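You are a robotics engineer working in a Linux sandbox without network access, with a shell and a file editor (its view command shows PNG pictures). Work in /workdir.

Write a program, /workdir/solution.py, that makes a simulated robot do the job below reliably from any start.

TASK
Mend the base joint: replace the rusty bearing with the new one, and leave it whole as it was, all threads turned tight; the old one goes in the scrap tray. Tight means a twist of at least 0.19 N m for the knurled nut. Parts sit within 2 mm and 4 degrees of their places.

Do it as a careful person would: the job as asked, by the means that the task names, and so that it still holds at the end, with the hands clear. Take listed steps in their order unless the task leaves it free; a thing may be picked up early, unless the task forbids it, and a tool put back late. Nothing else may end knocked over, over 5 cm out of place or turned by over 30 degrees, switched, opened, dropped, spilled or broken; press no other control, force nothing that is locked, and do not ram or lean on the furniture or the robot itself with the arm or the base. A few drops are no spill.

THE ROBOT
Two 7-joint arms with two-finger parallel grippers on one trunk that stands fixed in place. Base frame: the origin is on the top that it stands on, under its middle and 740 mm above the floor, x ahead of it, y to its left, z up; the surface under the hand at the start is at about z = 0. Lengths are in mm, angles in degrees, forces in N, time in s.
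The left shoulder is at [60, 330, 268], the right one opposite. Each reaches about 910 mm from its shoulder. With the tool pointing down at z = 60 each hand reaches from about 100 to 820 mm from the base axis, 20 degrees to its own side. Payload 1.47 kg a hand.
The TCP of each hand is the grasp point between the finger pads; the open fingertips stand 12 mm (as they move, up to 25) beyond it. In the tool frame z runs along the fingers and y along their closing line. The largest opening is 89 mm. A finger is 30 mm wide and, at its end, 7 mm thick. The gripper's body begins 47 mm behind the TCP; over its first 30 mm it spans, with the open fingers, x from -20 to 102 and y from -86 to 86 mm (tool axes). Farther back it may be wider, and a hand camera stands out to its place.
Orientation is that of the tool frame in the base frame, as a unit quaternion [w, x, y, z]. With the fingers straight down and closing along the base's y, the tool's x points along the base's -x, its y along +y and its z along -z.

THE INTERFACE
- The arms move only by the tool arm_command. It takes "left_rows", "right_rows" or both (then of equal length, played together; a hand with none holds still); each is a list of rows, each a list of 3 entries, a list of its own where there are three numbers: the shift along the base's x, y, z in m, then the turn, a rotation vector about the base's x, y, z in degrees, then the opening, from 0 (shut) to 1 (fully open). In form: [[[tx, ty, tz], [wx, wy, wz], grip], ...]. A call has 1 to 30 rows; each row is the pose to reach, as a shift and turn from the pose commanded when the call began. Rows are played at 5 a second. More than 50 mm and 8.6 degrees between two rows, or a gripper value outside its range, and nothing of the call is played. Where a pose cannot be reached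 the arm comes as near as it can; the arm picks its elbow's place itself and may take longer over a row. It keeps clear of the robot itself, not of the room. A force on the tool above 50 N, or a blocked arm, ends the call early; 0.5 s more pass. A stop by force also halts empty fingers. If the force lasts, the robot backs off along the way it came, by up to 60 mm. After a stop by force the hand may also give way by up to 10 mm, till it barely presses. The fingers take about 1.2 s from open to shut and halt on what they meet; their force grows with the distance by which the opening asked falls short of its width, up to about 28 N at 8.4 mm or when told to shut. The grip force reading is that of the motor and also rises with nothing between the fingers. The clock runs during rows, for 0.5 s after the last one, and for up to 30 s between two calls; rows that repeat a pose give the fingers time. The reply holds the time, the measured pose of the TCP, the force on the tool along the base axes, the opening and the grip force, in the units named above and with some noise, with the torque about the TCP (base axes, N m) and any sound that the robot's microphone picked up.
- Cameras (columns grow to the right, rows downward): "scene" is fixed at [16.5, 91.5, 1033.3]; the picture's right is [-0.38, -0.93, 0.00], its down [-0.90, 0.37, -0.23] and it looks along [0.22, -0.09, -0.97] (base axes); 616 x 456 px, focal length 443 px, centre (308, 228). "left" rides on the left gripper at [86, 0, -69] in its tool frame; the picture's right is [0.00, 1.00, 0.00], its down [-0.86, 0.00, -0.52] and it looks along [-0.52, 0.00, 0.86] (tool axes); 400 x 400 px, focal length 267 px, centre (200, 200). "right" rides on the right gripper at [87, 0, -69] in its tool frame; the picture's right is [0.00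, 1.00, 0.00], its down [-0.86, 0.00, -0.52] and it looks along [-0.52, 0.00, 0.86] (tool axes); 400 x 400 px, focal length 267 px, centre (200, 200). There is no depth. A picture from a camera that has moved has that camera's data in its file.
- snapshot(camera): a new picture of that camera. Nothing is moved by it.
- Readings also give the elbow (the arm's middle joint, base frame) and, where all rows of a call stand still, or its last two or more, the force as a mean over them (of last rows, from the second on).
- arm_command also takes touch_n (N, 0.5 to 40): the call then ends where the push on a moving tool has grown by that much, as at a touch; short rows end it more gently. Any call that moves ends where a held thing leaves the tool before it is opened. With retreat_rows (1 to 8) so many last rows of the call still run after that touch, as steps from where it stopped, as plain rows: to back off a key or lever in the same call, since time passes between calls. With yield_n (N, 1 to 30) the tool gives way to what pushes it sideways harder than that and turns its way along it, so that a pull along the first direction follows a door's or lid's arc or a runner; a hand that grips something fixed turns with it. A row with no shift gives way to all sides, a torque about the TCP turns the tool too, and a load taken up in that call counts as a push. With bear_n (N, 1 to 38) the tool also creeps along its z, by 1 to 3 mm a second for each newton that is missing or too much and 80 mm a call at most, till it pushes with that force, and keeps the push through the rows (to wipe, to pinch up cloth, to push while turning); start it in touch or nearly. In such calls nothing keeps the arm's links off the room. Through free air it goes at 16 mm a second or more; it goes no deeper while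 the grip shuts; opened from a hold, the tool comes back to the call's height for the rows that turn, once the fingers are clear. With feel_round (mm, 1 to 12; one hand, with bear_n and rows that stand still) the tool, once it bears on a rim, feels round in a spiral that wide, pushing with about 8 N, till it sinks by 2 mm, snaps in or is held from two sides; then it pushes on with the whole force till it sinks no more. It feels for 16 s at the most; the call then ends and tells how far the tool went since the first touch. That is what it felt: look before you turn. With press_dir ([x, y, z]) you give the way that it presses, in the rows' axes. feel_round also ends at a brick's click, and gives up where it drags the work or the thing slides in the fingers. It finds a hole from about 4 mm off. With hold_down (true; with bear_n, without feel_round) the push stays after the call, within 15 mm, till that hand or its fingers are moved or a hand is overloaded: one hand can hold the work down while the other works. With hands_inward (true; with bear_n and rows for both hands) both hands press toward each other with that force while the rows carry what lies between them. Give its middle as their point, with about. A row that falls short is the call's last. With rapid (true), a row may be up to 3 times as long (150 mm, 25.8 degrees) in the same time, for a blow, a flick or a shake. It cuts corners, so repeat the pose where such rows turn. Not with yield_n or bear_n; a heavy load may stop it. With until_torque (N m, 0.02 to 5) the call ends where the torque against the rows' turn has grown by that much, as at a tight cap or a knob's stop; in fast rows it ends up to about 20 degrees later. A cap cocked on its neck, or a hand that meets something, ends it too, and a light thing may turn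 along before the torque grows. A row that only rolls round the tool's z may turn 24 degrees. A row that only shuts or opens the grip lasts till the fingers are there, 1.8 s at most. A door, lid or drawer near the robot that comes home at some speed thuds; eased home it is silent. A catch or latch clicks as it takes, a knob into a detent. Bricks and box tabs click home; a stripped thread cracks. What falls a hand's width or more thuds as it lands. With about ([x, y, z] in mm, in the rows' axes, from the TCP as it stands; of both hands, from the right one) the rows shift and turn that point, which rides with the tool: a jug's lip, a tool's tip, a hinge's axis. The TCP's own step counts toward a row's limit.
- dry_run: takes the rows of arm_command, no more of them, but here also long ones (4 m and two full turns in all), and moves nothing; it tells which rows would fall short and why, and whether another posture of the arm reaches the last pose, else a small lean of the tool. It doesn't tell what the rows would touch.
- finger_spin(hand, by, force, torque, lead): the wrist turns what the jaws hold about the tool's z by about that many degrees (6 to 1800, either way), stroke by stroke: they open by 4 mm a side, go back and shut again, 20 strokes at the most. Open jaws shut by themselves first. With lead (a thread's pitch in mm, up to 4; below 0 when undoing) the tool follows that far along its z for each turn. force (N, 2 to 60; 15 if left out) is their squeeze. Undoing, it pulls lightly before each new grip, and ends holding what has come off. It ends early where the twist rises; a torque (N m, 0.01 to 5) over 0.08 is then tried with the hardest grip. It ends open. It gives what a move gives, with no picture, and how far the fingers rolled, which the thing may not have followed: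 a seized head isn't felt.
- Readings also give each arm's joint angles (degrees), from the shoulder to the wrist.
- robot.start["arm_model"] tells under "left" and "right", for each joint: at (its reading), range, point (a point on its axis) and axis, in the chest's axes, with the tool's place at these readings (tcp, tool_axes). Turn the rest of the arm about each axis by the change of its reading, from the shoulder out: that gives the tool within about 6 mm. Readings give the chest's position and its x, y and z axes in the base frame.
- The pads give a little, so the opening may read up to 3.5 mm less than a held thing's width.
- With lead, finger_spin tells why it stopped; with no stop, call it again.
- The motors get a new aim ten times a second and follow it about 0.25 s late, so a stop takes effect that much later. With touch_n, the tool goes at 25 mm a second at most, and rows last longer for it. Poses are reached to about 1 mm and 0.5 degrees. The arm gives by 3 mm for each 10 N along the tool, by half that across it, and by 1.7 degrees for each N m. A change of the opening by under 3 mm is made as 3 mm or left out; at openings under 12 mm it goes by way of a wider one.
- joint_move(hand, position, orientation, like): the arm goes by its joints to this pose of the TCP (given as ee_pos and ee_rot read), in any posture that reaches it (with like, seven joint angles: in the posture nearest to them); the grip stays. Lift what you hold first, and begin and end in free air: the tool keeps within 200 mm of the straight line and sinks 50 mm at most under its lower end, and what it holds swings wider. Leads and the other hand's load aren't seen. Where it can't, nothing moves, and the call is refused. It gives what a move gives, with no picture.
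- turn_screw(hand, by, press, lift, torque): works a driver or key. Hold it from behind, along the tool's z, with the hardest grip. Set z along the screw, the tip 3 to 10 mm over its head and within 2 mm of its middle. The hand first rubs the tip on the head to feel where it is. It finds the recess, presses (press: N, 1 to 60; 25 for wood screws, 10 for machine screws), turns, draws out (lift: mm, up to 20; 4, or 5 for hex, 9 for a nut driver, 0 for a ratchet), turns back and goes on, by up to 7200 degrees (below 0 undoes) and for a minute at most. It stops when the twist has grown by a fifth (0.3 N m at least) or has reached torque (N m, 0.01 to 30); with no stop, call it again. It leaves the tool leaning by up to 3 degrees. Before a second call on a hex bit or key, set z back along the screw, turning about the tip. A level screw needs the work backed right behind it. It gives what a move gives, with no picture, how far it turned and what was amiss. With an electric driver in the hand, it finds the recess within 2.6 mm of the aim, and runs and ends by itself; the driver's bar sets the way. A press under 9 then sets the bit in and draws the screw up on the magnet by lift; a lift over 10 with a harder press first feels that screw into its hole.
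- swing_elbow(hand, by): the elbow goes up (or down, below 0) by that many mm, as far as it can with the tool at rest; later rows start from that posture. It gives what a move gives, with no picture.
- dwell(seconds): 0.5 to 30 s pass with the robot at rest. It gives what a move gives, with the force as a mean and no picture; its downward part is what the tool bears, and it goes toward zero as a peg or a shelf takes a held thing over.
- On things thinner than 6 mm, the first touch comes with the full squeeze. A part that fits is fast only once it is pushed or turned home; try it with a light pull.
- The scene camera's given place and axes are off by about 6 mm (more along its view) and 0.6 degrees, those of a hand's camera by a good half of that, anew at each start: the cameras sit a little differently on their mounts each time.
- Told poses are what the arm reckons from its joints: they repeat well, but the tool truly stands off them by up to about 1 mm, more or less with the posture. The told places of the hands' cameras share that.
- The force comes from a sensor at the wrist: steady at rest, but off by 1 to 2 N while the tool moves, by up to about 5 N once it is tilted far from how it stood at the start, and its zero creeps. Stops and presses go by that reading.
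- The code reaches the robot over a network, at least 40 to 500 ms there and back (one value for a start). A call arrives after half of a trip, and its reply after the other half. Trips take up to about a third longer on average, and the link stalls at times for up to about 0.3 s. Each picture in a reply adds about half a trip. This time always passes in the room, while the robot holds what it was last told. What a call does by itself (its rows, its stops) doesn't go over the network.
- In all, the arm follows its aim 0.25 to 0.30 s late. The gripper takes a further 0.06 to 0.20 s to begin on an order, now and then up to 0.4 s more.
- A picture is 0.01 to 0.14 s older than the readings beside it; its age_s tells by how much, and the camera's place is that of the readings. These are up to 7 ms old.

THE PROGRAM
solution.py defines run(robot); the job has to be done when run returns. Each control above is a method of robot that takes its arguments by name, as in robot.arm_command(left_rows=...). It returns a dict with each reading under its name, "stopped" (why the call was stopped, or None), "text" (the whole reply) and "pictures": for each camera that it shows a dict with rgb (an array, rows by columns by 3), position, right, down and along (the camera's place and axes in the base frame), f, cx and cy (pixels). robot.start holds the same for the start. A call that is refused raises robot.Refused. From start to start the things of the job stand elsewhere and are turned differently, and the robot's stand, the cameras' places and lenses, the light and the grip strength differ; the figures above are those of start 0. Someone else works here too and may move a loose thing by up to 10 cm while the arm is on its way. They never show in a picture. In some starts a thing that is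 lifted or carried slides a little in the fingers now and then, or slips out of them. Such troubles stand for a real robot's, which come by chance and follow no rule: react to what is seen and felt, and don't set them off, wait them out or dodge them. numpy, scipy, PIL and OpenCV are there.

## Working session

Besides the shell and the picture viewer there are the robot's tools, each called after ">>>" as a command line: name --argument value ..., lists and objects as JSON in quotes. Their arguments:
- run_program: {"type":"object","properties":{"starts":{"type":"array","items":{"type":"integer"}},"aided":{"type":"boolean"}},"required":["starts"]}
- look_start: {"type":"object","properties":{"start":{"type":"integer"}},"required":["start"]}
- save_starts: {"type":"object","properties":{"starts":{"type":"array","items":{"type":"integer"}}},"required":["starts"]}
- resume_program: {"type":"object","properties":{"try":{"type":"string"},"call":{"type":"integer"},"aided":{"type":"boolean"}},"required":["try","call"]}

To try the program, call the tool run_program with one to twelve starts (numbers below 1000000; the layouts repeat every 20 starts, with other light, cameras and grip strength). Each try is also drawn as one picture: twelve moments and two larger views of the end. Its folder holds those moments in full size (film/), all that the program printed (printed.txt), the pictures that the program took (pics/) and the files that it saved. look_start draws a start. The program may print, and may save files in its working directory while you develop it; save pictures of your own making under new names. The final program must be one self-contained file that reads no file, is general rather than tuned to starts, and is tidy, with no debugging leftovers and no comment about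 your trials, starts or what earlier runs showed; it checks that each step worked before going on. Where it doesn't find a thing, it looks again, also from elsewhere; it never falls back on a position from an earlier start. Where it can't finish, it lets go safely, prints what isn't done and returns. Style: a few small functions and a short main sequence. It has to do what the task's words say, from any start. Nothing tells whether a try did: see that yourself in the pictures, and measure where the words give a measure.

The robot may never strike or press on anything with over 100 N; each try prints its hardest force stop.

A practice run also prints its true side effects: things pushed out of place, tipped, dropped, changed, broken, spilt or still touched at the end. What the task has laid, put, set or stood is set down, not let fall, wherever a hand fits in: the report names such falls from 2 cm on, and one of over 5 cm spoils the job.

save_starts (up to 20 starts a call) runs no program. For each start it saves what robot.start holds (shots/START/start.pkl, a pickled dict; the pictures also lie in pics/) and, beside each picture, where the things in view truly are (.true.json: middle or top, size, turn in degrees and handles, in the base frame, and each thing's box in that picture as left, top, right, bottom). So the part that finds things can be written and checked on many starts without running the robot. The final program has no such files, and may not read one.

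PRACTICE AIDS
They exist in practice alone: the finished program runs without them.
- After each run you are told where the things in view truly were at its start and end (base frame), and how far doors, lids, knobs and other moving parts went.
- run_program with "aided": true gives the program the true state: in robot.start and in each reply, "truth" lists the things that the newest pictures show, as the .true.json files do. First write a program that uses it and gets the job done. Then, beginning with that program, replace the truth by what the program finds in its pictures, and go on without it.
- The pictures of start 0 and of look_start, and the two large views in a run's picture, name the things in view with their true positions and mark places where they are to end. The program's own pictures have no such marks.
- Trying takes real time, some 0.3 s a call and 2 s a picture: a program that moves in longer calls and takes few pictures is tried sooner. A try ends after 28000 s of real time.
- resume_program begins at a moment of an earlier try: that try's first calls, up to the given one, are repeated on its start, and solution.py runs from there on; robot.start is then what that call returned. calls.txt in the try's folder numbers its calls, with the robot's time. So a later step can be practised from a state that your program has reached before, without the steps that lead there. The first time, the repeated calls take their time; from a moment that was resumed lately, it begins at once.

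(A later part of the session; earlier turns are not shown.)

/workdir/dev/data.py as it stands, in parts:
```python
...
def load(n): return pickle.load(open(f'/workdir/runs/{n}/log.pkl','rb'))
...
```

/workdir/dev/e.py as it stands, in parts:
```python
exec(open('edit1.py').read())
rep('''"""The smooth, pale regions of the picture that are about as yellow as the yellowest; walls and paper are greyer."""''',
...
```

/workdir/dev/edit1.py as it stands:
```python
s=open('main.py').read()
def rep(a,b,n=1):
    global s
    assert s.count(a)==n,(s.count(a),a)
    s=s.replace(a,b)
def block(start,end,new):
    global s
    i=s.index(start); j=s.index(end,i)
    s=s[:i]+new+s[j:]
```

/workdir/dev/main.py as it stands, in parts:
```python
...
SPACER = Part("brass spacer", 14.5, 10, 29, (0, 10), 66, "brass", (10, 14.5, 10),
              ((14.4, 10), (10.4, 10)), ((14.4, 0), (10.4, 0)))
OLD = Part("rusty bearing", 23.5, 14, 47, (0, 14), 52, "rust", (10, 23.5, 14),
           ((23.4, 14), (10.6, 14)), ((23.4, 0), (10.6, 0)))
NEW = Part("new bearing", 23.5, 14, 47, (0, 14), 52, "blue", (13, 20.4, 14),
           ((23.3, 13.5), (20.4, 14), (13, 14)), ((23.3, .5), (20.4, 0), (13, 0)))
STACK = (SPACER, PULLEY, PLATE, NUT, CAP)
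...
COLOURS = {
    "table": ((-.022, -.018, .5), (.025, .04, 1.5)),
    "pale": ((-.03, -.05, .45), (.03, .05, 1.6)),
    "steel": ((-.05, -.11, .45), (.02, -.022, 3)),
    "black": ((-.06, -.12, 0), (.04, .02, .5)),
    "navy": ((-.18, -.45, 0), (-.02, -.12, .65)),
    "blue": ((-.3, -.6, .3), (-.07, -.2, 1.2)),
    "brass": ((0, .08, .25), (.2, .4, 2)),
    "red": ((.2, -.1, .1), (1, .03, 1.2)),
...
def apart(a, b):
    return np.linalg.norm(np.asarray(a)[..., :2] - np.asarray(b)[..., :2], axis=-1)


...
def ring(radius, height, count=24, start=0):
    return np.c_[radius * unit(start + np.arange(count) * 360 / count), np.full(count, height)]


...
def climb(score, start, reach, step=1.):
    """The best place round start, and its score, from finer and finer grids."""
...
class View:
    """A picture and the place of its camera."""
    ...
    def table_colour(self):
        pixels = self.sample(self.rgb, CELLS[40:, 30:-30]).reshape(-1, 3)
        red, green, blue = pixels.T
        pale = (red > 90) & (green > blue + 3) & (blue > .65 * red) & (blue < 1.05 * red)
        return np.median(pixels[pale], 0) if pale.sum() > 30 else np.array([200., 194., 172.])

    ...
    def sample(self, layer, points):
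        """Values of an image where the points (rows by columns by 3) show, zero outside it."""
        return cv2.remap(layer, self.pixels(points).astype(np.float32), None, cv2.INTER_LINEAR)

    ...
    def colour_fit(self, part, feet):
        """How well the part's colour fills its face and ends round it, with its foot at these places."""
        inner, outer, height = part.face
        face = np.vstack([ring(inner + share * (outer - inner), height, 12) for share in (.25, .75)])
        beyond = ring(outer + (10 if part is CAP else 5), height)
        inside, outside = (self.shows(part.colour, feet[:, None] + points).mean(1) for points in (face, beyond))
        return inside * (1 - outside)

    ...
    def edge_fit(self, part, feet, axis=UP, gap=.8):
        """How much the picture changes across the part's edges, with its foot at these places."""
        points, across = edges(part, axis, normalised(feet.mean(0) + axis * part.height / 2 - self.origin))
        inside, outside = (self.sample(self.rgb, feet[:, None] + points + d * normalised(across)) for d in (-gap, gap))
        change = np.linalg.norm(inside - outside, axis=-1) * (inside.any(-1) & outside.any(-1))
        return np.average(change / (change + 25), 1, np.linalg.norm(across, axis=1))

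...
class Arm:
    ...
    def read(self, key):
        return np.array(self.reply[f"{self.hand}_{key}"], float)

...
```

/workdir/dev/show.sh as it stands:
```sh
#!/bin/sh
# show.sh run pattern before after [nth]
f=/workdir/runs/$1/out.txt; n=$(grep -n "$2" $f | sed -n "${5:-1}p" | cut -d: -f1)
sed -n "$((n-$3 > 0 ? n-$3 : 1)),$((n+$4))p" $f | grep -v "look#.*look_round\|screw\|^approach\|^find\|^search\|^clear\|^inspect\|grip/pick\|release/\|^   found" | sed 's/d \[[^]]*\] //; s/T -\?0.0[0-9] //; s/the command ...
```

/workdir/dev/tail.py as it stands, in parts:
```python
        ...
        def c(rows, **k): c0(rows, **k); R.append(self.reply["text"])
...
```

```bash
cd /workdir; dev/show.sh 042_start58 "does not stand" 14 22; grep -n "set_down\|thread_on" runs/042_start104/out.txt | grep " go " | cut -c1-170 | head -60
```

```text
move ['brass spacer', ([210. ,  79.6]), 'park'] t=326.1
   go 336 l take_off 6 -> True pos [210.3  78.9  92.2] yaw 59 lean 0 F [ 0.  -0.4  0.5] open 45.3  
   go 337 l grip/take_off  -> True pos [210.2  78.6  92.1] yaw 59 lean 0 F [0.1 0.4 0.6] open 28.8  
   axis feel_axis/take_off yaw 180 [-0.0, 0.1] -> [210.11, 78.6] F [0.1 0.4 0.6]
   go 341 l lift/take_off 15 -> True pos [210.5  78.4 185.5] yaw 59 lean 0 F [0.1 0.  0.2] open 28.8  
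set_down ['brass spacer', ([320, 560,   0])] t=341.4
   way -90 0 0 0 [ 0.   0.  26.2]
   go 352 l land/set_down/park 4 -> True pos [320.6 559.8  32. ] yaw -90 lean 0 F [-0.2  0.1  0.3] open 28.8  
   go 354 l land/set_down/park 4 -> False pos [320.7 560.4  26. ] yaw -90 lean 0 F [-0.2  0.   0.6] open 28.8  
   look#28 set_down/park:brass spacer at [319.9 560.3 129.9] [320.0, 560.0, 5.0] yaw -139.0 tilt 0
Trying again: the brass spacer does not stand upright where it was set down.
   pose brass spacer near [321.7 561.7   0. ] 4 views -> (([320.8, 561. ,  -0.2]), [0.0, 0.0, 1.0]) true [320.0, 560.0, 5.0] yaw -139.0 tilt 0 5s
   way 0 0 0 0 [ 0.   0.  26.2]
   go 390 l pick_up 6 -> True pos [320.  561.4  81.8] yaw 0 lean 0 F [-0.2 -0.3  0.6] open 46.8  
   look#37 pick_up:brass spacer at [320.  561.4  81.8] [320.0, 560.0, 5.0] yaw -139.0 tilt 0
   go 394 l pick_up 5 -> True pos [319.9 560.5  25.7] yaw -0 lean 0 F [-0.1 -0.1  0.3] open 46.8  
   go 397 l lift/pick_up 15 -> True pos [319.3 560.8  45.5] yaw -0 lean 0 F [-0.1 -0.2  0.1] open 28.8  
set_down ['brass spacer', ([345, 550,   0])] t=396.6
55:   go 123 l land/set_down/park 4 -> True pos [209.3 -84.7  32.1] d [-0.7  0.3] yaw 75 lean 0 F [0. 0. 0.] T 0.01 open 18.9  
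56:   go 125 l land/set_down/park 4 -> False pos [210.2 -84.6  26.2] d [0.2 0.4] yaw 75 lean 0 F [0.1 0.2 0.8] T 0.00 open 18.9  
158:   go 275 l land/set_down/park 4 -> True pos [300.  235.2  31.7] d [0.  0.2] yaw 75 lean 0 F [-0.3 -0.1 -0.6] T 0.00 open 34.9  
159:   go 277 l land/set_down/park 4 -> False pos [300.1 235.1  25.9] d [0.1 0.1] yaw 75 lean 0 F [-0.3  0.2  0. ] T -0.01 open 34.9  
172:   go 302 l land/set_down/park 4 -> True pos [320.2 325.   35.7] d [0.2 0. ] yaw 0 lean 0 F [-0.4 -0.1 -1.3] T -0.01 open 50.0  
173:   go 304 l land/set_down/park 4 -> False pos [320.5 325.1  31. ] d [0.5 0.1] yaw 0 lean 0 F [-0.2  0.   0.2] T 0.01 open 50.0  
186:   go 332 l land/set_down/park 4 -> True pos [295.4 445.2  40.5] d [0.4 0.2] yaw -30 lean 0 F [-0.3  0.  -0.7] T -0.01 open 48.1  
187:   go 334 l land/set_down/park 4 -> False pos [295.9 445.7  34.8] d [0.9 0.7] yaw -30 lean 0 F [-0.7 -0.4  0.8] T -0.01 open 48.1  
200:   go 363 l land/set_down/park 4 -> True pos [425.3 365.7  31.9] d [0.3 0.7] yaw 0 lean 0 F [-0.3 -0.2  0. ] T -0.01 open 28.8  
201:   go 365 l land/set_down/park 4 -> False pos [425.  365.5  26. ] d [0.  0.5] yaw 0 lean 0 F [-0.2 -0.1  0.6] T -0.02 open 28.8  
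216:   go 404 r land/set_down/scrap 4 -> True pos [ 271.2 -207.9   42.8] d [-0.3  0.1] yaw 30 lean 0 F [ 0.1 -0.1 -0.9] T 0.01 open 46.8  
217:   go 406 r land/set_down/scrap 4 -> False pos [ 272.2 -207.8   37.7] d [0.7 0.2] yaw 30 lean 0 F [-0.1 -0.1  0.6] T 0.01 open 46.8  
234:   go 446 l land/set_down/park 4 -> True pos [263.4 652.1  34.2] d [ 0.4 -0.1] yaw -105 lean -20 F [ 0.1 -0.3 -0.8] T -0.01 open 46.8  
235:   go 448 l land/set_down/park 4 -> False pos [263.9 652.4  28.6] d [0.9 0.2] yaw -105 lean -20 F [-0.4 -0.1  0.4] T -0.02 open 46.8  
248:   go 481 l thread_on/thread/fit 4 -> True pos [210.4  79.3 135.9] d [ 0.1 -0.9] yaw 59 lean 0 F [ 0.  -0.5 -1. ] T -0.01 open 46.8  
249:   go 485 l thread_on/thread/fit 8 -> True pos [210.   80.  123.8] d [-0.3 -0.2] yaw 59 lean 0 F [ 0.  -0.7 -0.8] T -0.01 open 46.8  
250:   go 487 l land/thread_on/thread 7 -> True pos [210.1  79.9  94. ] d [-0.2 -0.3] yaw 59 lean 0 F [ 0.  -0.4 -0.9] T -0.01 open 46.8  
251:   go 489 l land/thread_on/thread 7 -> True pos [210.1  79.9  84.6] d [-0.2 -0.3] yaw 59 lean 0 F [ 0.4 -2.  -0.3] T -0.01 open 46.8  
266:   go 518 l thread_on/thread/fit 4 -> True pos [210.5  80.3 137. ] d [0.3 0.1] yaw 59 lean 0 F [-0.3  0.   0. ] T 0.00 open 28.8  
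267:   go 522 l thread_on/thread/fit 8 -> True pos [209.8  79.7 125.8] d [-0.4 -0.5] yaw 59 lean 0 F [-0.2 -0.4 -0.2] T 0.00 open 28.8  
268:   go 524 l land/thread_on/thread 7 -> True pos [209.8  79.9  96.5] d [-0.4 -0.3] yaw 59 lean 0 F [ 0.3 -0.6 -0.2] T 0.00 open 28.8  
269:   go 526 l land/thread_on/thread 7 -> False pos [210.   79.6  91.9] d [-0.2 -0.6] yaw 59 lean 0 F [0.  0.3 0.9] T 0.00 open 28.8  
284:   go 556 l thread_on/thread/fit 4 -> True pos [209.7  80.3 145.6] d [0.2 0.1] yaw 60 lean 0 F [-0.1 -0.2 -0.7] T 0.00 open 48.1  
285:   go 560 l thread_on/thread/fit 8 -> True pos [209.4  79.7 134.6] d [-0.1 -0.5] yaw 60 lean 0 F [ 0.3 -0.1 -0.5] T 0.00 open 48.1  
286:   go 562 l land/thread_on/thread 7 -> True pos [209.2  79.7 115.9] d [-0.3 -0.5] yaw 60 lean 0 F [ 0.1  0.1 -0.5] T 0.00 open 48.1  
287:   go 564 l land/thread_on/thread 7 -> False pos [209.5  79.5 111.1] d [-0.  -0.7] yaw 60 lean 0 F [-0.2  0.2  1. ] T 0.00 open 48.1  
303:   go 593 l thread_on/thread/fit 4 -> True pos [210.5  80.6 141.6] d [0.3 0.4] yaw 65 lean 0 F [-0.1  0.  -1.2] T 0.00 open 49.6  
304:   go 597 l thread_on/thread/fit 8 -> True pos [210.1  79.7 129.7] d [-0.1 -0.5] yaw 65 lean 0 F [ 0.1 -0.6 -1.2] T 0.00 open 49.6  
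305:   go 598 l land/thread_on/thread 7 -> True pos [210.1  79.7 129.7] d [-0.1 -0.5] yaw 65 lean 0 F [-0.2 -0.4 -1.7] T 0.00 open 49.6  
306:   go 600 l land/thread_on/thread 7 -> False pos [210.2  79.5 125.9] d [-0.  -0.7] yaw 65 lean 0 F [-0.4  0.2  0.7] T 0.00 open 49.6  
322:   go 628 l thread_on/thread/fit 4 -> True pos [210.4  80.5 160.4] d [0.1 0.3] yaw 59 lean 0 F [ 0.  -0.4 -0.3] T 0.00 open 34.9  
323:   go 632 l thread_on/thread/fit 8 -> True pos [210.4  80.  148.8] d [ 0.1 -0.2] yaw 59 lean 0 F [-0.2 -0.2 -0.1] T 0.00 open 34.9  
324:   go 633 l land/thread_on/thread 7 -> True pos [210.3  80.1 148.6] d [ 0.  -0.1] yaw 59 lean 0 F [-0.2 -0.1 -0.4] T 0.00 open 34.9  
325:   go 635 l land/thread_on/thread 7 -> False pos [210.1  79.5 145.6] d [-0.2 -0.7] yaw 59 lean 0 F [-0.5 -0.1  0.8] T -0.01 open 34.9  
378:   go 760 l thread_on/thread/fit 4 -> True pos [210.2  79.6 161. ] d [ 0.2 -0.6] yaw 59 lean 0 F [-0.2  0.1  0.1] T 0.00 open 18.9  
379:   go 764 l thread_on/thread/fit 8 -> True pos [210.1  79.7 152. ] d [ 0.1 -0.5] yaw 59 lean 0 F [-0.1 -0.7  4.4] T 0.00 open 18.9  
380:   go 765 l land/thread_on/thread 7 -> True pos [210.1  79.8 152. ] d [ 0.1 -0.4] yaw 59 lean 0 F [ 0.1 -0.6  4.5] T 0.00 open 18.9  
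381:   go 767 l land/thread_on/thread 7 -> False pos [210.5  79.5 150.8] d [ 0.5 -0.7] yaw 59 lean 0 F [ 0.4 -0.3  0.7] T -0.02 open 18.9  heard: snap
```

```bash
cd /workdir/dev; cat > t_loc.py <<'EOF'
import pickle, glob, sys, numpy as np, cv2
from main import *
L = pickle.load(open('../runs/042_start58/log.pkl','rb'))
e = L[28]; v = View(e['pic'], e['mount']); print(e['tag'], v.table_colour())
foot, sharp = climb(lambda f: v.edge_fit(SPACER, f), np.array([320.,560,0]), (12,12,0))
print(foot, sharp, v.colour_fit(SPACER, foot[None]))
cv2.imwrite('/tmp/loc58.png', cv2.resize(np.hstack([e['pic']['rgb'][...,::-1], cv2.cvtColor(cv2.inRange(v.hues,*COLOURS['brass']), cv2.COLOR_GRAY2BGR)]), None, fx=1.3, fy=1.3))
P = {p.name: p for p in (*STACK, OLD, NEW)}
rows = []
for f in sorted(glob.glob('../runs/0[34]*/log.pkl')):
    for k, e in enumerate(pickle.load(open(f,'rb'))):
        tag, name = e['tag'].split(':')
        if not tag.startswith(('set_down', 'pick_up')) or not e['truth']: continue
        t = [t for t in e['truth'] if t['name'] == name]
        if not t or t[0]['tilt'] not in (0,) and not (name.endswith(('bearing','spacer')) and t[0]['tilt'] == 180): continue
        p = P[name]; c = np.array(t[0]['centre'], float); z = 4 if 'scrap' in tag else 0
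        if c[2] > p.height / 2 + 6: continue
        v = View(e['pic'], e['mount'])
        foot, sharp = climb(lambda f: v.edge_fit(p, f), np.r_[c[:2], z], (10,10,0))
        rows.append((name, tag.split('/')[0], f[8:-8], k, sharp, v.colour_fit(p, foot[None])[0], apart(foot, c)))
for name in P:
    R = [r for r in rows if r[0] == name]
    print(name, len(R), 'sharp', np.round(sorted(r[4] for r in R)[:5], 2), 'colour', np.round(sorted(r[5] for r in R)[:5], 2), 'err', round(max(r[6] for r in R), 1))
for r in rows:
    if r[4] < .5 or r[5] < .5: print(r)
EOF
python t_loc.py
```

```text
set_down/park:brass spacer [195.92188 186.93115 162.95312]
[320.22222222 560.66666667   0.        ] 0.8537595438120303 [0.31748366]
brass spacer 94 sharp [0.58 0.62 0.63 0.66 0.66] colour [0.08 0.32 0.41 0.5  0.55] err 6.4
toothed pulley 86 sharp [0.56 0.57 0.63 0.64 0.65] colour [0.96 0.96 0.96 1.   1.  ] err 2.0
turntable plate 85 sharp [0.78 0.78 0.78 0.79 0.79] colour [0.64 0.7  0.7  0.7  0.71] err 1.8
knurled nut 85 sharp [0.49 0.57 0.58 0.59 0.6 ] colour [0.58 0.74 0.85 0.86 0.9 ] err 2.3
dust cap 76 sharp [0.57 0.59 0.6  0.61 0.61] colour [1. 1. 1. 1. 1.] err 2.4
rusty bearing 42 sharp [0.49 0.49 0.5  0.51 0.51] colour [0.87 0.91 0.99 1.   1.  ] err 2.9
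new bearing 77 sharp [0.65 0.66 0.67 0.68 0.69] colour [0.83 0.84 0.92 0.93 0.96] err 2.2
('brass spacer', 'pick_up', '031_start44', 36, np.float64(0.8686495065612012), np.float64(0.0838235294117647), np.float64(1.0061539042374912))
('brass spacer', 'pick_up', '031_start46', 34, np.float64(0.8755175212226218), np.float64(0.49867438805587594), np.float64(1.4487116456005944))
('rusty bearing', 'set_down', '032_start40', 30, np.float64(0.4911580491586735), np.float64(1.0), np.float64(1.6517854163687105))
('brass spacer', 'pick_up', '032_start44', 36, np.float64(0.8719650268292769), np.float64(0.4094771241830066), np.float64(1.4487116456005447))
('knurled nut', 'set_down', '032_start54', 25, np.float64(0.4932028421478473), np.float64(1.0), np.float64(2.2798093920759))
('rusty bearing', 'set_down', '034_start60', 39, np.float64(0.48609485616470544), np.float64(1.0), np.float64(2.2906142364542315))
('brass spacer', 'set_down', '042_start58', 28, np.float64(0.8537595438120303), np.float64(0.31748366013071894), np.float64(0.7027283689262726))
```

View /tmp/loc58.png

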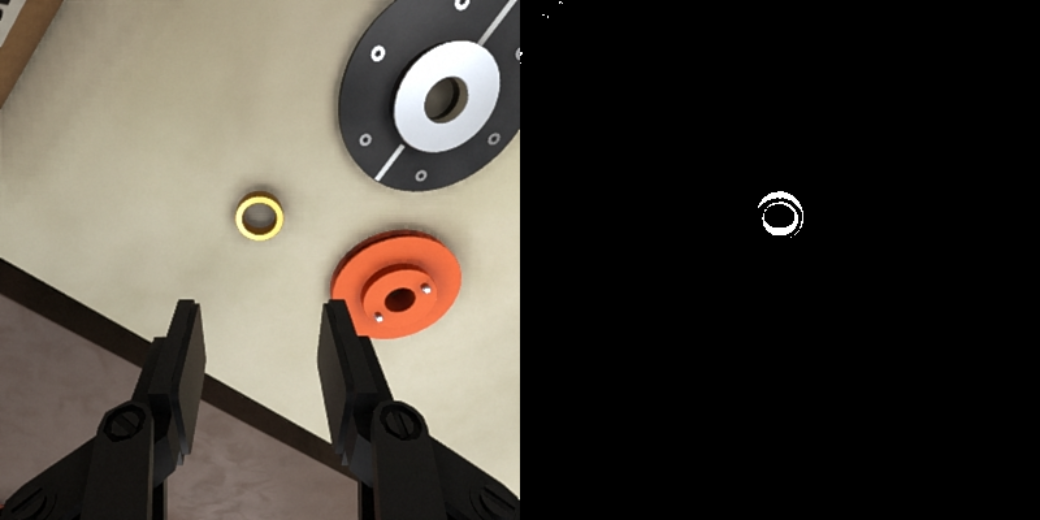

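```bash
cd /workdir/dev; cat > t_brass.py <<'EOF'
import pickle, glob, numpy as np, cv2
import main
from main import *
E = []
for f in sorted(glob.glob('../runs/0[34]*/log.pkl')):
    for k, e in enumerate(pickle.load(open(f,'rb'))):
        t = [t for t in e['truth'] or [] if t['name'] == SPACER.name]
        tag, name = e['tag'].split(':')
        if t and name == SPACER.name and tag.startswith(('set_down', 'pick_up')) and t[0]['tilt'] in (0, 180) and t[0]['centre'][2] < 8:
            v = View(e['pic'], e['mount'])
            foot, _ = climb(lambda p: v.edge_fit(SPACER, p), np.r_[t[0]['centre'][:2], 0], (4,4,0))
            E.append((f[8:-8], k, v, foot))
for run, k, v, foot in E:
    if v.colour_fit(SPACER, foot[None])[0] < .6:
        h = v.sample(v.hues, foot + ring(12.2, 10, 48)[None])[0]
        print(run, k, np.percentile(h, [5, 50, 95], axis=0).round(3).T.tolist())
wide = [View(e['pic'], e['mount']) for f in sorted(glob.glob('../runs/03[24]*/log.pkl')) for e in pickle.load(open(f,'rb'))[:20:4]]
for lo in ((0,.08,.25), (-.03,.08,.25), (-.03,.06,.25), (-.03,.05,.25)):
    COLOURS['brass'] = (lo, COLOURS['brass'][1])
    sc = sorted(v.colour_fit(SPACER, foot[None])[0] for _, _, v, foot in E)
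    px = [cv2.inRange(v.hues, *COLOURS['brass']).mean() / 255 for v in wide]
    print(lo, np.round(sc[:6], 2), 'share of other pixels', np.round(np.percentile(px, [50, 90, 100]), 4))
EOF
python t_brass.py
```

```text
031_start44 36 [[-0.03, -0.029, -0.027], [0.062, 0.11, 0.146], [1.095, 1.135, 1.18]]
031_start46 34 [[-0.02, -0.006, 0.041], [0.101, 0.12, 0.18], [1.264, 1.457, 1.529]]
032_start44 36 [[-0.024, -0.007, 0.007], [0.088, 0.123, 0.143], [1.156, 1.207, 1.282]]
032_start50 34 [[-0.014, -0.009, 0.032], [0.069, 0.111, 0.173], [1.157, 1.31, 1.378]]
032_start58 28 [[-0.014, -0.0, 0.039], [0.029, 0.106, 0.167], [1.137, 1.316, 1.478]]
032_start58 30 [[-0.016, 0.002, 0.045], [0.027, 0.114, 0.172], [1.117, 1.307, 1.477]]
042_start58 28 [[-0.016, -0.012, -0.006], [0.043, 0.101, 0.125], [1.176, 1.203, 1.296]]
(0, 0.08, 0.25) [0.08 0.32 0.41 0.5  0.55 0.59] share of other pixels [0.0003 0.0051 0.0136]
(-0.03, 0.08, 0.25) [0.61 0.62 0.63 0.63 0.66 0.75] share of other pixels [0.0003 0.0051 0.0136]
(-0.03, 0.06, 0.25) [0.68 0.71 0.75 0.79 0.81 0.83] share of other pixels [0.0006 0.0085 0.0193]
(-0.03, 0.05, 0.25) [0.68 0.8  0.81 0.83 0.87 0.9 ] share of other pixels [0.0008 0.0111 0.0246]
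```

```bash
cd /workdir/dev; python - <<'EOF'
exec(open('edit1.py').read())
rep('''"brass": ((0, .08, .25), (.2, .4, 2)),''', '''"brass": ((-.04, .07, .25), (.2, .4, 2)),''')
open('main.py','w').write(s)
EOF
cp main.py main_v7.py; cp main.py ../solution.py; python -m pyflakes ../solution.py 2>&1 | head; diff main_v6.py ../solution.py
```

```text
python3.13: No module named pyflakes
55c55
<     "brass": ((0, .08, .25), (.2, .4, 2)),
---
>     "brass": ((-.04, .07, .25), (.2, .4, 2)),
634a635,639
>     def land(self, z, touch_n):
>         """Sink till the load touches or the TCP is at z, creeping over the last stretch."""
>         if self.go(z=min(z + 10, self.aim[2]), touch_n=touch_n):
>             self.go(z=z, step=1.5, touch_n=touch_n)
> 
955c960
<         arm.go(z=way.tcp(foot)[2] - 4, touch_n=4)
---
>         arm.land(way.tcp(foot)[2] - 4, 4)
1002c1007
<                 arm.go(z=max(PALM, z - 5), touch_n=7)
---
>                 arm.land(max(PALM, z - 5), 7)
```

>>> run_program --starts '[113,114,115,116,117,118,119,120,121,122,123,124]' --aided false

```text
start 113: the program ran to its end; ended at 701 s after 401 calls; force stops 0; side effects: none; picture: runs/043_start113/film.png
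truly, at the start (base frame, mm): new bearing middle [595.0, 348.0, 7.0], turned 86.0 degrees; toothed pulley middle [347.0, 191.0, 88.0], turned -135.0 degrees; turntable plate middle [347.0, 191.0, 103.0], turned -135.0 degrees; knurled nut middle [347.0, 191.0, 117.0], turned -135.0 degrees; dust cap middle [347.0, 191.0, 132.0], turned -135.0 degrees; joint scrap top [194.0, 69.0, 4.0], turned -141.0 degrees; base joint leaflet middle [588.0, 76.0, 133.0], turned -131.0 degrees; scrap tray middle [194.0, 69.0, 11.0], turned -141.0 degrees
truly, at the end (base frame, mm): turntable plate middle [347.0, 191.0, 103.0], turned -136.0 degrees; knurled nut middle [347.0, 191.0, 117.0], turned -173.0 degrees; dust cap middle [347.0, 191.0, 132.0], turned -180.0 degrees; rusty bearing middle [193.0, 70.0, 11.0], turned -153.0 degrees; joint scrap top [194.0, 69.0, 4.0], turned -141.0 degrees
The joint is mended.

start 114: the program ran to its end; ended at 761 s after 413 calls; force stops 0; side effects: none; picture: runs/043_start114/film.png
truly, at the start (base frame, mm): new bearing middle [226.0, 190.0, 7.0], turned 23.0 degrees; turntable plate middle [360.0, 30.0, 103.0], turned -90.0 degrees; knurled nut middle [360.0, 30.0, 117.0], turned -90.0 degrees; dust cap middle [360.0, 30.0, 132.0], turned -90.0 degrees; joint scrap top [521.0, -224.0, 4.0], turned -102.0 degrees; base joint leaflet middle [573.0, 89.0, 133.0], turned -79.0 degrees
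truly, at the end (base frame, mm): toothed pulley middle [361.0, 30.0, 88.0], turned -90.0 degrees; turntable plate middle [360.0, 30.0, 103.0], turned -90.0 degrees; knurled nut middle [360.0, 30.0, 117.0], turned -114.0 degrees; dust cap middle [360.0, 30.0, 132.0], turned 32.0 degrees; rusty bearing middle [517.0, -222.0, 11.0], turned -137.0 degrees; joint scrap top [521.0, -224.0, 4.0], turned -102.0 degrees
The joint is mended.

start 115: the program ran to its end; ended at 803 s after 438 calls; force stops 0; side effects: none; picture: runs/043_start115/film.png
truly, at the start (base frame, mm): new bearing middle [545.0, 346.0, 7.0], turned -128.0 degrees; toothed pulley middle [382.0, 156.0, 88.0], turned -135.0 degrees; turntable plate middle [382.0, 156.0, 103.0], turned -135.0 degrees; knurled nut middle [382.0, 156.0, 117.0], turned -135.0 degrees; dust cap middle [382.0, 156.0, 132.0], turned -135.0 degrees; rusty bearing middle [382.0, 156.0, 59.0], turned -135.0 degrees; joint scrap top [261.0, -23.0, 4.0], turned -160.0 degrees; base joint leaflet middle [491.0, -104.0, 133.0], turned -133.0 degrees; scrap tray middle [261.0, -23.0, 11.0], turned -160.0 degrees
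truly, at the end (base frame, mm): new bearing middle [382.0, 156.0, 59.0], turned -177.0 degrees; toothed pulley middle [382.0, 155.0, 88.0], turned -136.0 degrees; turntable plate middle [381.0, 155.0, 103.0], turned -136.0 degrees; knurled nut middle [382.0, 156.0, 117.0], turned -163.0 degrees; dust cap middle [382.0, 156.0, 132.0], turned -165.0 degrees; rusty bearing middle [261.0, -20.0, 11.0], turned 180.0 degrees; joint scrap top [261.0, -23.0, 4.0], turned -160.0 degrees
Trying again: the left arm did not get there (stopped in row 1 (left hand): the held thing left the tool; the commanded pose is now the measured one).
The joint is mended.

start 116: the program ran to its end; ended at 947 s after 492 calls; force stops 0; side effects: none; picture: runs/043_start116/film.png
truly, at the start (base frame, mm): new bearing middle [153.0, 235.0, 7.0], turned -2.0 degrees; turntable plate middle [260.0, 30.0, 103.0], turned -90.0 degrees; knurled nut middle [260.0, 30.0, 117.0], turned -90.0 degrees; dust cap middle [260.0, 30.0, 132.0], turned -90.0 degrees; joint scrap top [239.0, -234.0, 4.0], turned -102.0 degrees; base joint leaflet middle [538.0, 19.0, 133.0], turned -96.0 degrees; scrap tray middle [239.0, -234.0, 11.0], turned -102.0 degrees
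truly, at the end (base frame, mm): toothed pulley middle [260.0, 30.0, 88.0], turned -90.0 degrees; turntable plate middle [260.0, 30.0, 103.0], turned -90.0 degrees; knurled nut middle [260.0, 30.0, 117.0], turned -164.0 degrees; dust cap middle [260.0, 30.0, 132.0], turned -60.0 degrees; rusty bearing middle [237.0, -235.0, 11.0], turned -76.0 degrees; joint scrap top [239.0, -234.0, 4.0], turned -102.0 degrees
Trying again: the left arm did not get there (stopped in row 1 (left hand): the arm was blocked (arm near the robot's body); the commanded pose is now the measured one).
Trying again: the fingers missed the turntable plate.
The joint is mended.

start 117: the program ran to its end; ended at 713 s after 401 calls; force stops 0; side effects: none; picture: runs/043_start117/film.png
truly, at the start (base frame, mm): new bearing middle [380.0, 383.0, 7.0], turned -30.0 degrees; toothed pulley middle [346.0, 191.0, 88.0], turned -135.0 degrees; turntable plate middle [346.0, 191.0, 103.0], turned -135.0 degrees; knurled nut middle [346.0, 191.0, 117.0], turned -135.0 degrees; dust cap middle [346.0, 191.0, 132.0], turned -135.0 degrees; joint scrap top [178.0, 8.0, 4.0], turned -149.0 degrees; base joint leaflet middle [583.0, 77.0, 133.0], turned -143.0 degrees; scrap tray middle [178.0, 8.0, 11.0], turned -149.0 degrees
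truly, at the end (base frame, mm): turntable plate middle [347.0, 190.0, 103.0], turned -136.0 degrees; knurled nut middle [346.0, 191.0, 117.0], turned -173.0 degrees; dust cap middle [346.0, 191.0, 132.0], turned -180.0 degrees; rusty bearing middle [178.0, 10.0, 11.0], turned -160.0 degrees; joint scrap top [178.0, 8.0, 4.0], turned -149.0 degrees
The joint is mended.

start 118: the program ran to its end; ended at 880 s after 514 calls; force stops 0; side effects: none; picture: runs/043_start118/film.png
truly, at the start (base frame, mm): new bearing middle [212.0, 261.0, 7.0], turned 23.0 degrees; turntable plate middle [210.0, 80.0, 103.0], turned -90.0 degrees; knurled nut middle [210.0, 80.0, 117.0], turned -90.0 degrees; dust cap middle [210.0, 80.0, 132.0], turned -90.0 degrees; joint scrap top [270.0, -214.0, 4.0], turned -81.0 degrees; base joint leaflet middle [456.0, 144.0, 133.0], turned -80.0 degrees; scrap tray middle [270.0, -214.0, 11.0], turned -81.0 degrees
truly, at the end (base frame, mm): toothed pulley middle [210.0, 80.0, 88.0], turned -90.0 degrees; turntable plate middle [210.0, 81.0, 103.0], turned -89.0 degrees; knurled nut middle [210.0, 80.0, 117.0], turned 111.0 degrees; dust cap middle [210.0, 80.0, 132.0], turned -14.0 degrees; rusty bearing middle [269.0, -214.0, 11.0], turned -61.0 degrees; joint scrap top [270.0, -214.0, 4.0], turned -81.0 degrees
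Trying again: the left arm did not get there (stopped in row 4 (left hand): the held thing left the tool; the commanded pose is now the measured one).
Trying again: the brass spacer does not stand upright where it was set down.
The joint is mended.

start 119: the program ran to its end; ended at 817 s after 458 calls; force stops 0; side effects: none; picture: runs/043_start119/film.png
truly, at the start (base frame, mm): new bearing middle [391.0, 315.0, 7.0], turned 123.0 degrees; toothed pulley middle [382.0, 155.0, 88.0], turned -135.0 degrees; turntable plate middle [382.0, 155.0, 103.0], turned -135.0 degrees; knurled nut middle [382.0, 155.0, 117.0], turned -135.0 degrees; dust cap middle [382.0, 155.0, 132.0], turned -135.0 degrees; rusty bearing middle [382.0, 155.0, 59.0], turned -135.0 degrees; joint scrap top [202.0, -47.0, 4.0], turned -173.0 degrees; base joint leaflet middle [595.0, 65.0, 133.0], turned -136.0 degrees; scrap tray middle [202.0, -47.0, 11.0], turned -173.0 degrees
truly, at the end (base frame, mm): new bearing middle [382.0, 156.0, 59.0], turned 97.0 degrees; toothed pulley middle [381.0, 156.0, 88.0], turned -136.0 degrees; turntable plate middle [381.0, 155.0, 103.0], turned -135.0 degrees; knurled nut middle [382.0, 155.0, 117.0], turned -146.0 degrees; dust cap middle [382.0, 155.0, 132.0], turned 178.0 degrees; rusty bearing middle [200.0, -46.0, 11.0], turned -160.0 degrees; joint scrap top [202.0, -47.0, 4.0], turned -173.0 degrees
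Trying again: the left arm did not get there (stopped in row 7 (left hand): the held thing left the tool; the commanded pose is now the measured one).
Trying again: the turntable plate has been moved.
The joint is mended.

start 120: the program ran to its end; ended at 891 s after 530 calls; force stops 0; side effects: none; picture: runs/043_start120/film.png
truly, at the start (base frame, mm): new bearing middle [170.0, 210.0, 7.0], turned 60.0 degrees; turntable plate middle [310.0, 80.0, 103.0], turned -90.0 degrees; knurled nut middle [310.0, 80.0, 117.0], turned -90.0 degrees; dust cap middle [310.0, 80.0, 132.0], turned -90.0 degrees; joint scrap top [407.0, -160.0, 4.0], turned -86.0 degrees; base joint leaflet middle [591.0, 15.0, 133.0], turned -84.0 degrees; scrap tray middle [407.0, -160.0, 11.0], turned -86.0 degrees
truly, at the end (base frame, mm): toothed pulley middle [309.0, 80.0, 88.0], turned -90.0 degrees; turntable plate middle [309.0, 80.0, 103.0], turned -90.0 degrees; knurled nut middle [310.0, 80.0, 117.0], turned -66.0 degrees; dust cap middle [310.0, 80.0, 132.0], turned -15.0 degrees; rusty bearing middle [405.0, -162.0, 11.0], turned 55.0 degrees; joint scrap top [407.0, -159.0, 4.0], turned -86.0 degrees
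Trying again: the left arm did not get there (stopped in row 6 (left hand): the held thing left the tool; the commanded pose is now the measured one).
Trying again: the fingers missed the turntable plate.
The joint is mended.

start 121: the program ran to its end; ended at 740 s after 407 calls; force stops 0; side effects: none; picture: runs/043_start121/film.png
truly, at the start (base frame, mm): new bearing middle [589.0, 353.0, 7.0], turned -49.0 degrees; turntable plate middle [347.0, 120.0, 103.0], turned -135.0 degrees; knurled nut middle [347.0, 120.0, 117.0], turned -135.0 degrees; dust cap middle [347.0, 120.0, 132.0], turned -135.0 degrees; joint scrap top [134.0, -47.0, 4.0], turned -134.0 degrees; base joint leaflet middle [566.0, 0.0, 133.0], turned -146.0 degrees
truly, at the end (base frame, mm): turntable plate middle [347.0, 120.0, 103.0], turned -134.0 degrees; knurled nut middle [347.0, 120.0, 117.0], turned 67.0 degrees; dust cap middle [347.0, 120.0, 132.0], turned -165.0 degrees; rusty bearing middle [134.0, -44.0, 11.0], turned -150.0 degrees; joint scrap top [134.0, -47.0, 4.0], turned -134.0 degrees
The joint is mended.

start 122: the program ran to its end; ended at 804 s after 401 calls; force stops 0; side effects: none; picture: runs/043_start122/film.png
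truly, at the start (base frame, mm): new bearing middle [552.0, 243.0, 7.0], turned -97.0 degrees; turntable plate middle [347.0, 191.0, 103.0], turned -135.0 degrees; knurled nut middle [347.0, 191.0, 117.0], turned -135.0 degrees; dust cap middle [347.0, 191.0, 132.0], turned -135.0 degrees; joint scrap top [190.0, 51.0, 4.0], turned -156.0 degrees; base joint leaflet middle [522.0, -38.0, 133.0], turned -139.0 degrees; scrap tray middle [190.0, 51.0, 11.0], turned -156.0 degrees
truly, at the end (base frame, mm): turntable plate middle [346.0, 191.0, 103.0], turned -135.0 degrees; knurled nut middle [347.0, 191.0, 117.0], turned -176.0 degrees; dust cap middle [347.0, 191.0, 132.0], turned -180.0 degrees; rusty bearing middle [192.0, 53.0, 11.0], turned -155.0 degrees; joint scrap top [190.0, 51.0, 4.0], turned -156.0 degrees
The joint is mended.

start 123: the program ran to its end; ended at 835 s after 415 calls; force stops 1, the hardest at 50 N; side effects: none; picture: runs/043_start123/film.png
truly, at the start (base frame, mm): new bearing middle [365.0, 213.0, 7.0], turned -77.0 degrees; toothed pulley middle [360.0, 30.0, 88.0], turned -90.0 degrees; turntable plate middle [360.0, 30.0, 103.0], turned -90.0 degrees; knurled nut middle [360.0, 30.0, 117.0], turned -90.0 degrees; dust cap middle [360.0, 30.0, 132.0], turned -90.0 degrees; rusty bearing middle [360.0, 30.0, 59.0], turned -90.0 degrees; joint scrap top [388.0, -240.0, 4.0], turned -90.0 degrees; base joint leaflet middle [606.0, 135.0, 133.0], turned -95.0 degrees; scrap tray middle [388.0, -240.0, 11.0], turned -90.0 degrees
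truly, at the end (base frame, mm): new bearing middle [360.0, 30.0, 59.0], turned -57.0 degrees; toothed pulley middle [360.0, 30.0, 88.0], turned -90.0 degrees; turntable plate middle [360.0, 30.0, 103.0], turned -90.0 degrees; knurled nut middle [360.0, 30.0, 117.0], turned -129.0 degrees; dust cap middle [360.0, 30.0, 132.0], turned -75.0 degrees; rusty bearing middle [387.0, -240.0, 11.0], turned -74.0 degrees; joint scrap top [388.0, -240.0, 4.0], turned -90.0 degrees
The joint is mended.

start 124: the program ran to its end; ended at 759 s after 431 calls; force stops 0; side effects: none; picture: runs/043_start124/film.png
truly, at the start (base frame, mm): toothed pulley middle [210.0, 80.0, 88.0], turned -90.0 degrees; turntable plate middle [210.0, 80.0, 103.0], turned -90.0 degrees; knurled nut middle [210.0, 80.0, 117.0], turned -90.0 degrees; dust cap middle [210.0, 80.0, 132.0], turned -90.0 degrees; joint scrap top [273.0, -209.0, 4.0], turned -66.0 degrees; base joint leaflet middle [489.0, 26.0, 133.0], turned -95.0 degrees; scrap tray middle [273.0, -209.0, 11.0], turned -66.0 degrees
truly, at the end (base frame, mm): toothed pulley middle [211.0, 80.0, 88.0], turned -90.0 degrees; turntable plate middle [210.0, 80.0, 103.0], turned -89.0 degrees; knurled nut middle [210.0, 80.0, 117.0], turned 124.0 degrees; dust cap middle [210.0, 80.0, 132.0], turned -15.0 degrees; rusty bearing middle [271.0, -208.0, 11.0], turned -30.0 degrees; joint scrap top [274.0, -209.0, 4.0], turned -66.0 degrees
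The joint is mended.
```

View /workdir/runs/043_start116/film.png

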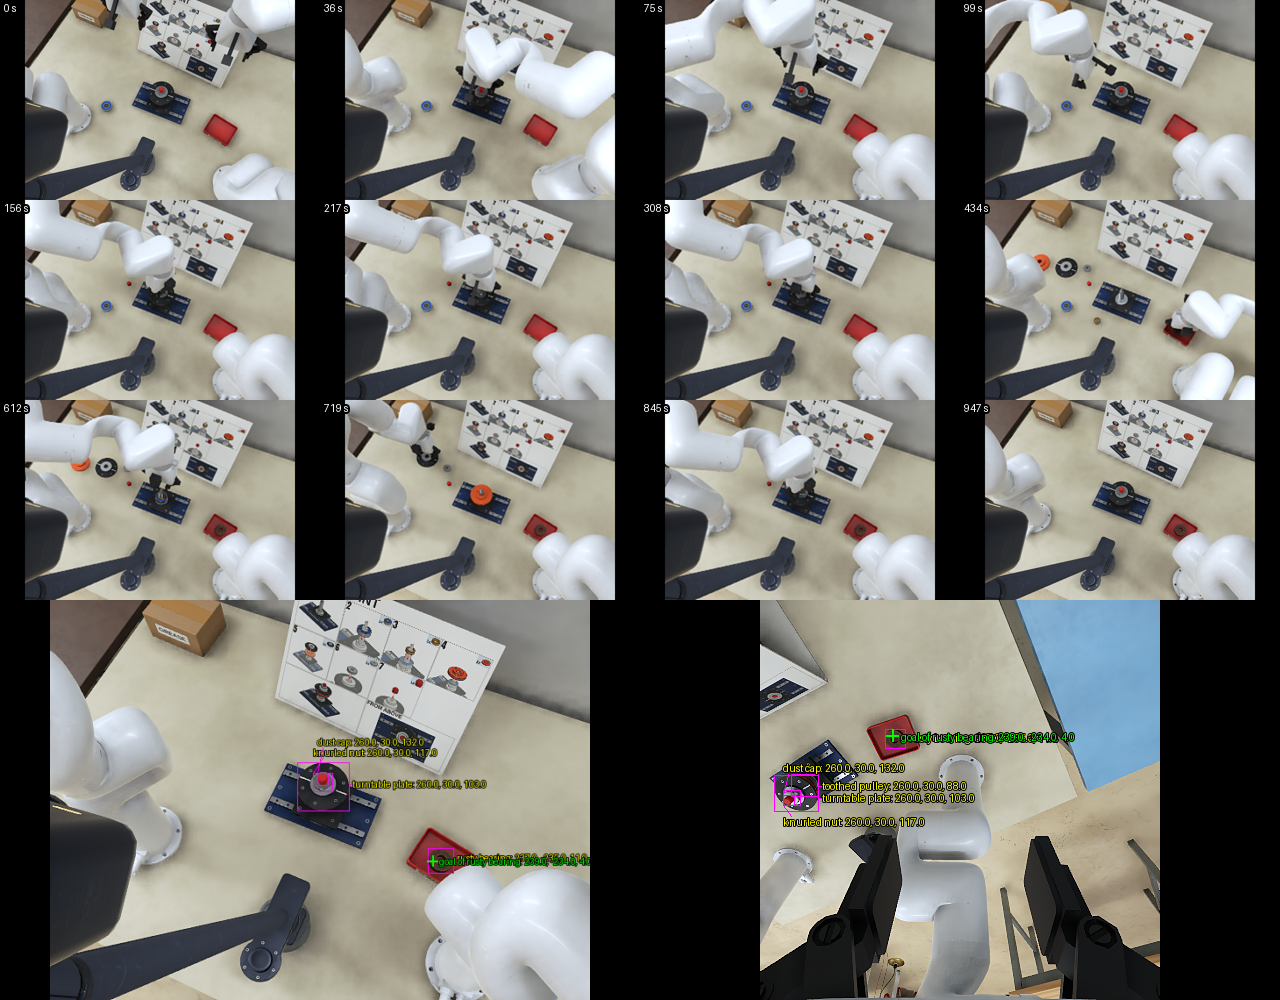

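```bash
cd /workdir; c() { sed -n "$2" runs/$1/calls.txt | awk '{printf "%s:%.1f%s ", $1, $2-p, substr($4,1,1)=="a"?"":substr($4,1,2); p=$2}' | sed 's/[0-9]*:0\.[1-4]sn/s/g'; echo; }; c 043_start116 160,400p; echo; c 043_start123 215,415p; grep -h "blocked" runs/*/out.txt | cut -c1-220 | head
```

```text
160:297.3 161:1.1 s 163:1.4 164:2.5 165:3.3 166:2.2 167:3.3 168:0.4dr 169:2.8 170:6.9 171:2.0 172:1.4 173:1.5 174:1.1 s 176:1.4 177:3.5 178:4.6 179:2.2 180:3.9 181:0.4dr 182:3.5 183:6.6 184:2.1 185:1.3 186:1.6 187:1.1 s 189:1.5 190:4.2 191:5.4 192:1.7 193:4.6 194:0.5dr 195:1.7 196:7.0 197:2.2 198:1.5 199:1.4 200:1.1 s 202:2.4 203:3.1jo 204:4.5 205:1.9sw 206:1.5 207:5.0 208:2.2 209:4.9 210:2.6 s 212:0.6dr 213:1.3 214:7.6 215:2.3 216:1.5 217:1.5 218:1.0 s 220:2.5 221:2.2jo 222:1.1 223:2.2jo 224:0.4dr 225:4.0 226:0.9 227:1.1 228:1.4 229:2.8jo 230:4.1 231:1.1 s 233:1.8 s 235:1.9 s 237:1.8 s 239:3.3 240:1.2 s 242:1.9 s 244:1.9 s 246:2.0 s 248:9.2dr 249:3.3 250:1.1 251:4.9 s 253:1.3 254:3.1 255:2.2 256:1.7 257:0.5dr 258:1.6 259:3.3 260:1.7sw 261:6.9 262:2.1 263:1.3 264:1.5 265:1.6 s 267:0.6dr 268:1.4 269:4.1 270:5.1 s 272:1.4 273:3.0 274:2.2 275:1.7 276:1.7 277:4.5 s 279:1.3 280:1.9 281:1.1 282:3.3 283:2.1 284:2.3 285:1.4 286:1.1 287:1.7 288:1.0 s 290:0.7dr 291:2.7 292:5.0 s 294:1.2 295:3.1 296:1.7 297:1.6 298:1.8 299:2.7 s 301:1.3 302:1.9 303:1.1 304:2.5 305:5.3 306:1.1 307:1.5 308:1.1 309:1.5 310:1.1 s 312:0.6dr 313:3.5 314:4.7 s 316:1.3 317:3.1 318:2.3 319:1.6 320:1.7 321:3.6 s 323:1.3 324:1.8 325:1.1 326:3.1 327:1.7 328:2.1 329:1.5 330:1.3 331:1.2 332:1.0 333:0.5sn 334:1.3 s 336:0.7dr 337:2.7 338:4.8 s 340:1.3 341:3.1 342:2.1 343:1.5 344:2.5 345:4.0 346:1.1 s 348:1.9 349:0.5sn 350:1.8 s 352:1.9 s 354:1.7 355:1.3 356:1.1 s 358:1.9 s 360:1.9 s 362:1.9 s 364:8.0dr 365:3.9 366:1.0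 367:4.9 s 369:1.3 370:3.1 371:2.2 372:1.7 373:1.7 374:3.7 s 376:2.1 377:1.0 378:1.9 379:1.1 380:3.3 381:1.1 382:2.1 383:1.3 384:1.1 385:1.3 386:1.0 s 388:1.2 s 390:0.6dr 391:2.5 392:5.1 s 394:1.4 395:3.0 396:1.7 397:1.7 398:1.8 399:2.5 s 

215:447.9 216:1.6 217:1.2 s 219:2.6 220:2.1jo 221:0.4dr 222:4.1 223:1.6 224:5.1 s 226:1.4 227:3.1 228:2.3 229:1.8 230:1.7 231:2.2 232:1.6sw 233:0.5sn 234:1.4 235:2.0 236:1.1 237:2.3 238:6.8 239:1.1 240:1.6 241:1.1 242:1.8 243:1.1 244:1.4sw s 246:0.7dr 247:2.7 248:1.6sw 249:5.1 s 251:1.4 252:3.1 253:1.7 254:1.8 255:1.8 256:2.8 257:0.5sn 258:1.5 259:1.9 260:1.1 261:3.2 262:2.1 263:2.5 264:1.5 265:1.3 266:1.6 267:1.1 268:0.5sn 269:0.6dr 270:2.5 271:4.9 s 273:1.4 274:3.1 275:2.3 276:1.8 277:1.8 278:2.7 s 280:1.4 281:2.0 282:1.1 283:3.1 284:1.8 285:2.2 286:1.5 287:1.1 288:1.4 289:1.2 290:0.5sn 291:1.3 s 293:0.8dr 294:2.2 295:5.0 s 297:1.3 298:3.3 299:2.3 300:1.7 301:1.9 302:1.9 303:0.5sn 304:1.3 305:1.1 306:2.0 307:1.1 308:2.7 309:7.7 310:1.2 311:1.7 312:1.2 313:1.5 314:1.2 315:0.5sn 316:1.3 317:0.5sn 318:0.6dr 319:3.0 320:5.1 s 322:1.4 323:3.1 324:1.8 325:1.7 326:1.8 327:2.9 328:0.6sn 329:1.4 330:1.1 331:1.1 332:3.0 333:3.4 334:1.2 335:1.5 336:1.2 337:1.1 338:1.8 339:1.5 340:3.4 341:1.5 342:3.2 343:1.8 344:3.3 345:1.5 346:3.2 347:1.7 348:3.4 349:1.5 350:3.2 351:1.7 352:3.4 353:1.6 354:3.2 355:1.8 356:3.3 357:1.6 358:3.2 359:1.7 360:3.4 361:1.6 362:3.2 363:2.2 364:3.5 365:1.5 366:3.1 367:1.8 368:3.5 369:2.0 370:3.3 371:2.0 372:6.8 373:1.1 374:1.6 375:1.1 376:3.0 377:1.7 378:1.1 379:1.2 380:1.1 381:1.6 382:1.3 383:2.5 s 385:0.7dr 386:2.9 387:5.1 s 389:1.4 390:3.2 391:1.7 392:1.7 393:1.8 394:2.7 s 396:1.4 397:1.2 398:1.2 399:2.9 400:6.1 401:1.2 402:1.5 403:1.2 404:1.1 405:1.8 406:1.1 407:1.9 408:1.2 409:1.9 410:1.3 s 412:1.4 s 414:2.2 415:3.0jo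 
   go 696 r over/look_round/examine  -> the right arm did not get there (stopped in row 4 (right hand): the arm was blocked; the commanded pose is now the measured one) pos [ 287.5 -319.1  557.8] d [-1.4  2.4] yaw -17 le
Trying again: the right arm did not get there (stopped in row 4 (right hand): the arm was blocked; the commanded pose is now the measured one).
   go 326 l over/rest/switch  -> the left arm did not get there (stopped in row 24 (left hand): the arm was blocked (arm near the robot's body); the commanded pose is now the measured one) pos [183.1 525.2 569.9] d [ 0.3
Trying again: the left arm did not get there (stopped in row 24 (left hand): the arm was blocked (arm near the robot's body); the commanded pose is now the measured one).
   go 652 l pick_up 5 -> the left arm did not get there (stopped in row 2 (left hand): the arm was blocked (arm near the robot's body); the commanded pose is now the measured one) pos [400.8  19.3  46.8] d [-0.3  0. ] ya
Trying again: the left arm did not get there (stopped in row 2 (left hand): the arm was blocked (arm near the robot's body); the commanded pose is now the measured one).
   go 843 r over/look_round/search  -> the right arm did not get there (stopped in row 2 (right hand): the arm was blocked (forearm on something outside); the commanded pose is now the measured one) pos [ 301.5 -400.8  2
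Trying again: the right arm did not get there (stopped in row 2 (right hand): the arm was blocked (forearm on something outside); the commanded pose is now the measured one).
   go 845 r swing/untangle/untangle  -> the right arm did not get there (stopped in row 2 (right hand): the arm was blocked (forearm on something outside); the commanded pose is now the measured one) pos [ 300.8 -400.1  
   go 1135 r over/look_round/search  -> the right arm did not get there (stopped in row 4 (right hand): the arm was blocked (forearm on something outside); the commanded pose is now the measured one) pos [ 351.4 -398.5  
```

```bash
cd /workdir; sed -n 238p runs/043_start123/calls.txt; cat > solution.py <<'EOF'
def run(robot):
    s = robot.start
    print([l for l in s["text"].split("\n") if l.startswith(("stop", "time", "the ", "heard"))], s["left_ee_pos"], s["left_opening"], s["left_ft_force"])
EOF
```

```text
238 495.6 s arm_command
```

>>> resume_program --try "043_start123" --call 238

```text
start 123: the program ran to its end; ended at 496 s after 0 calls; force stops 1, the hardest at 50 N; side effects: joint bearing is still touched; picture: runs/044_start123/film.png
truly, at the start (base frame, mm): new bearing middle [365.0, 213.0, 7.0], turned -77.0 degrees; toothed pulley middle [360.0, 30.0, 88.0], turned -90.0 degrees; turntable plate middle [360.0, 30.0, 103.0], turned -90.0 degrees; knurled nut middle [360.0, 30.0, 117.0], turned -90.0 degrees; dust cap middle [360.0, 30.0, 132.0], turned -90.0 degrees; rusty bearing middle [360.0, 30.0, 59.0], turned -90.0 degrees; joint scrap top [388.0, -240.0, 4.0], turned -90.0 degrees; base joint leaflet middle [606.0, 135.0, 133.0], turned -95.0 degrees; scrap tray middle [388.0, -240.0, 11.0], turned -90.0 degrees
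truly, at the end (base frame, mm): new bearing middle [360.0, 30.0, 64.0], turned -57.0 degrees; brass spacer middle [285.0, -150.0, 5.0], turned -95.0 degrees; toothed pulley middle [410.0, 294.0, 12.0], turned -35.0 degrees; turntable plate middle [225.0, -55.0, 8.0], turned -96.0 degrees; knurled nut middle [235.0, 130.0, 6.0], turned 146.0 degrees; dust cap middle [206.0, 28.0, 8.0], turned -139.0 degrees; rusty bearing middle [387.0, -240.0, 11.0], turned -74.0 degrees; joint scrap top [388.0, -240.0, 4.0], turned -90.0 degrees; base joint leaflet middle [606.0, 135.0, 133.0], turned -95.0 degrees; scrap tray middle [388.0, -240.0, 11.0], turned -90.0 degrees
['time: 495.6', 'the left tool went since the first touch: [-0.8, 0.6, -49.6]', 'stops so far: 1, the hardest at 50 N', 'stopped in row 5 (left hand): the force on the tool passed its limit at 50 N (the readings are from after the stop); the commanded pose is now the measured one'] [359.3, 30.3, 82.9] 45.9 [-1.3, -1.5, 1.8]
```

```bash
cd /workdir; cp dev/main_v7.py solution.py; cmp solution.py runs/043_start123/solution.py && echo "solution.py is the tested version"
```

```text
solution.py is the tested version
```

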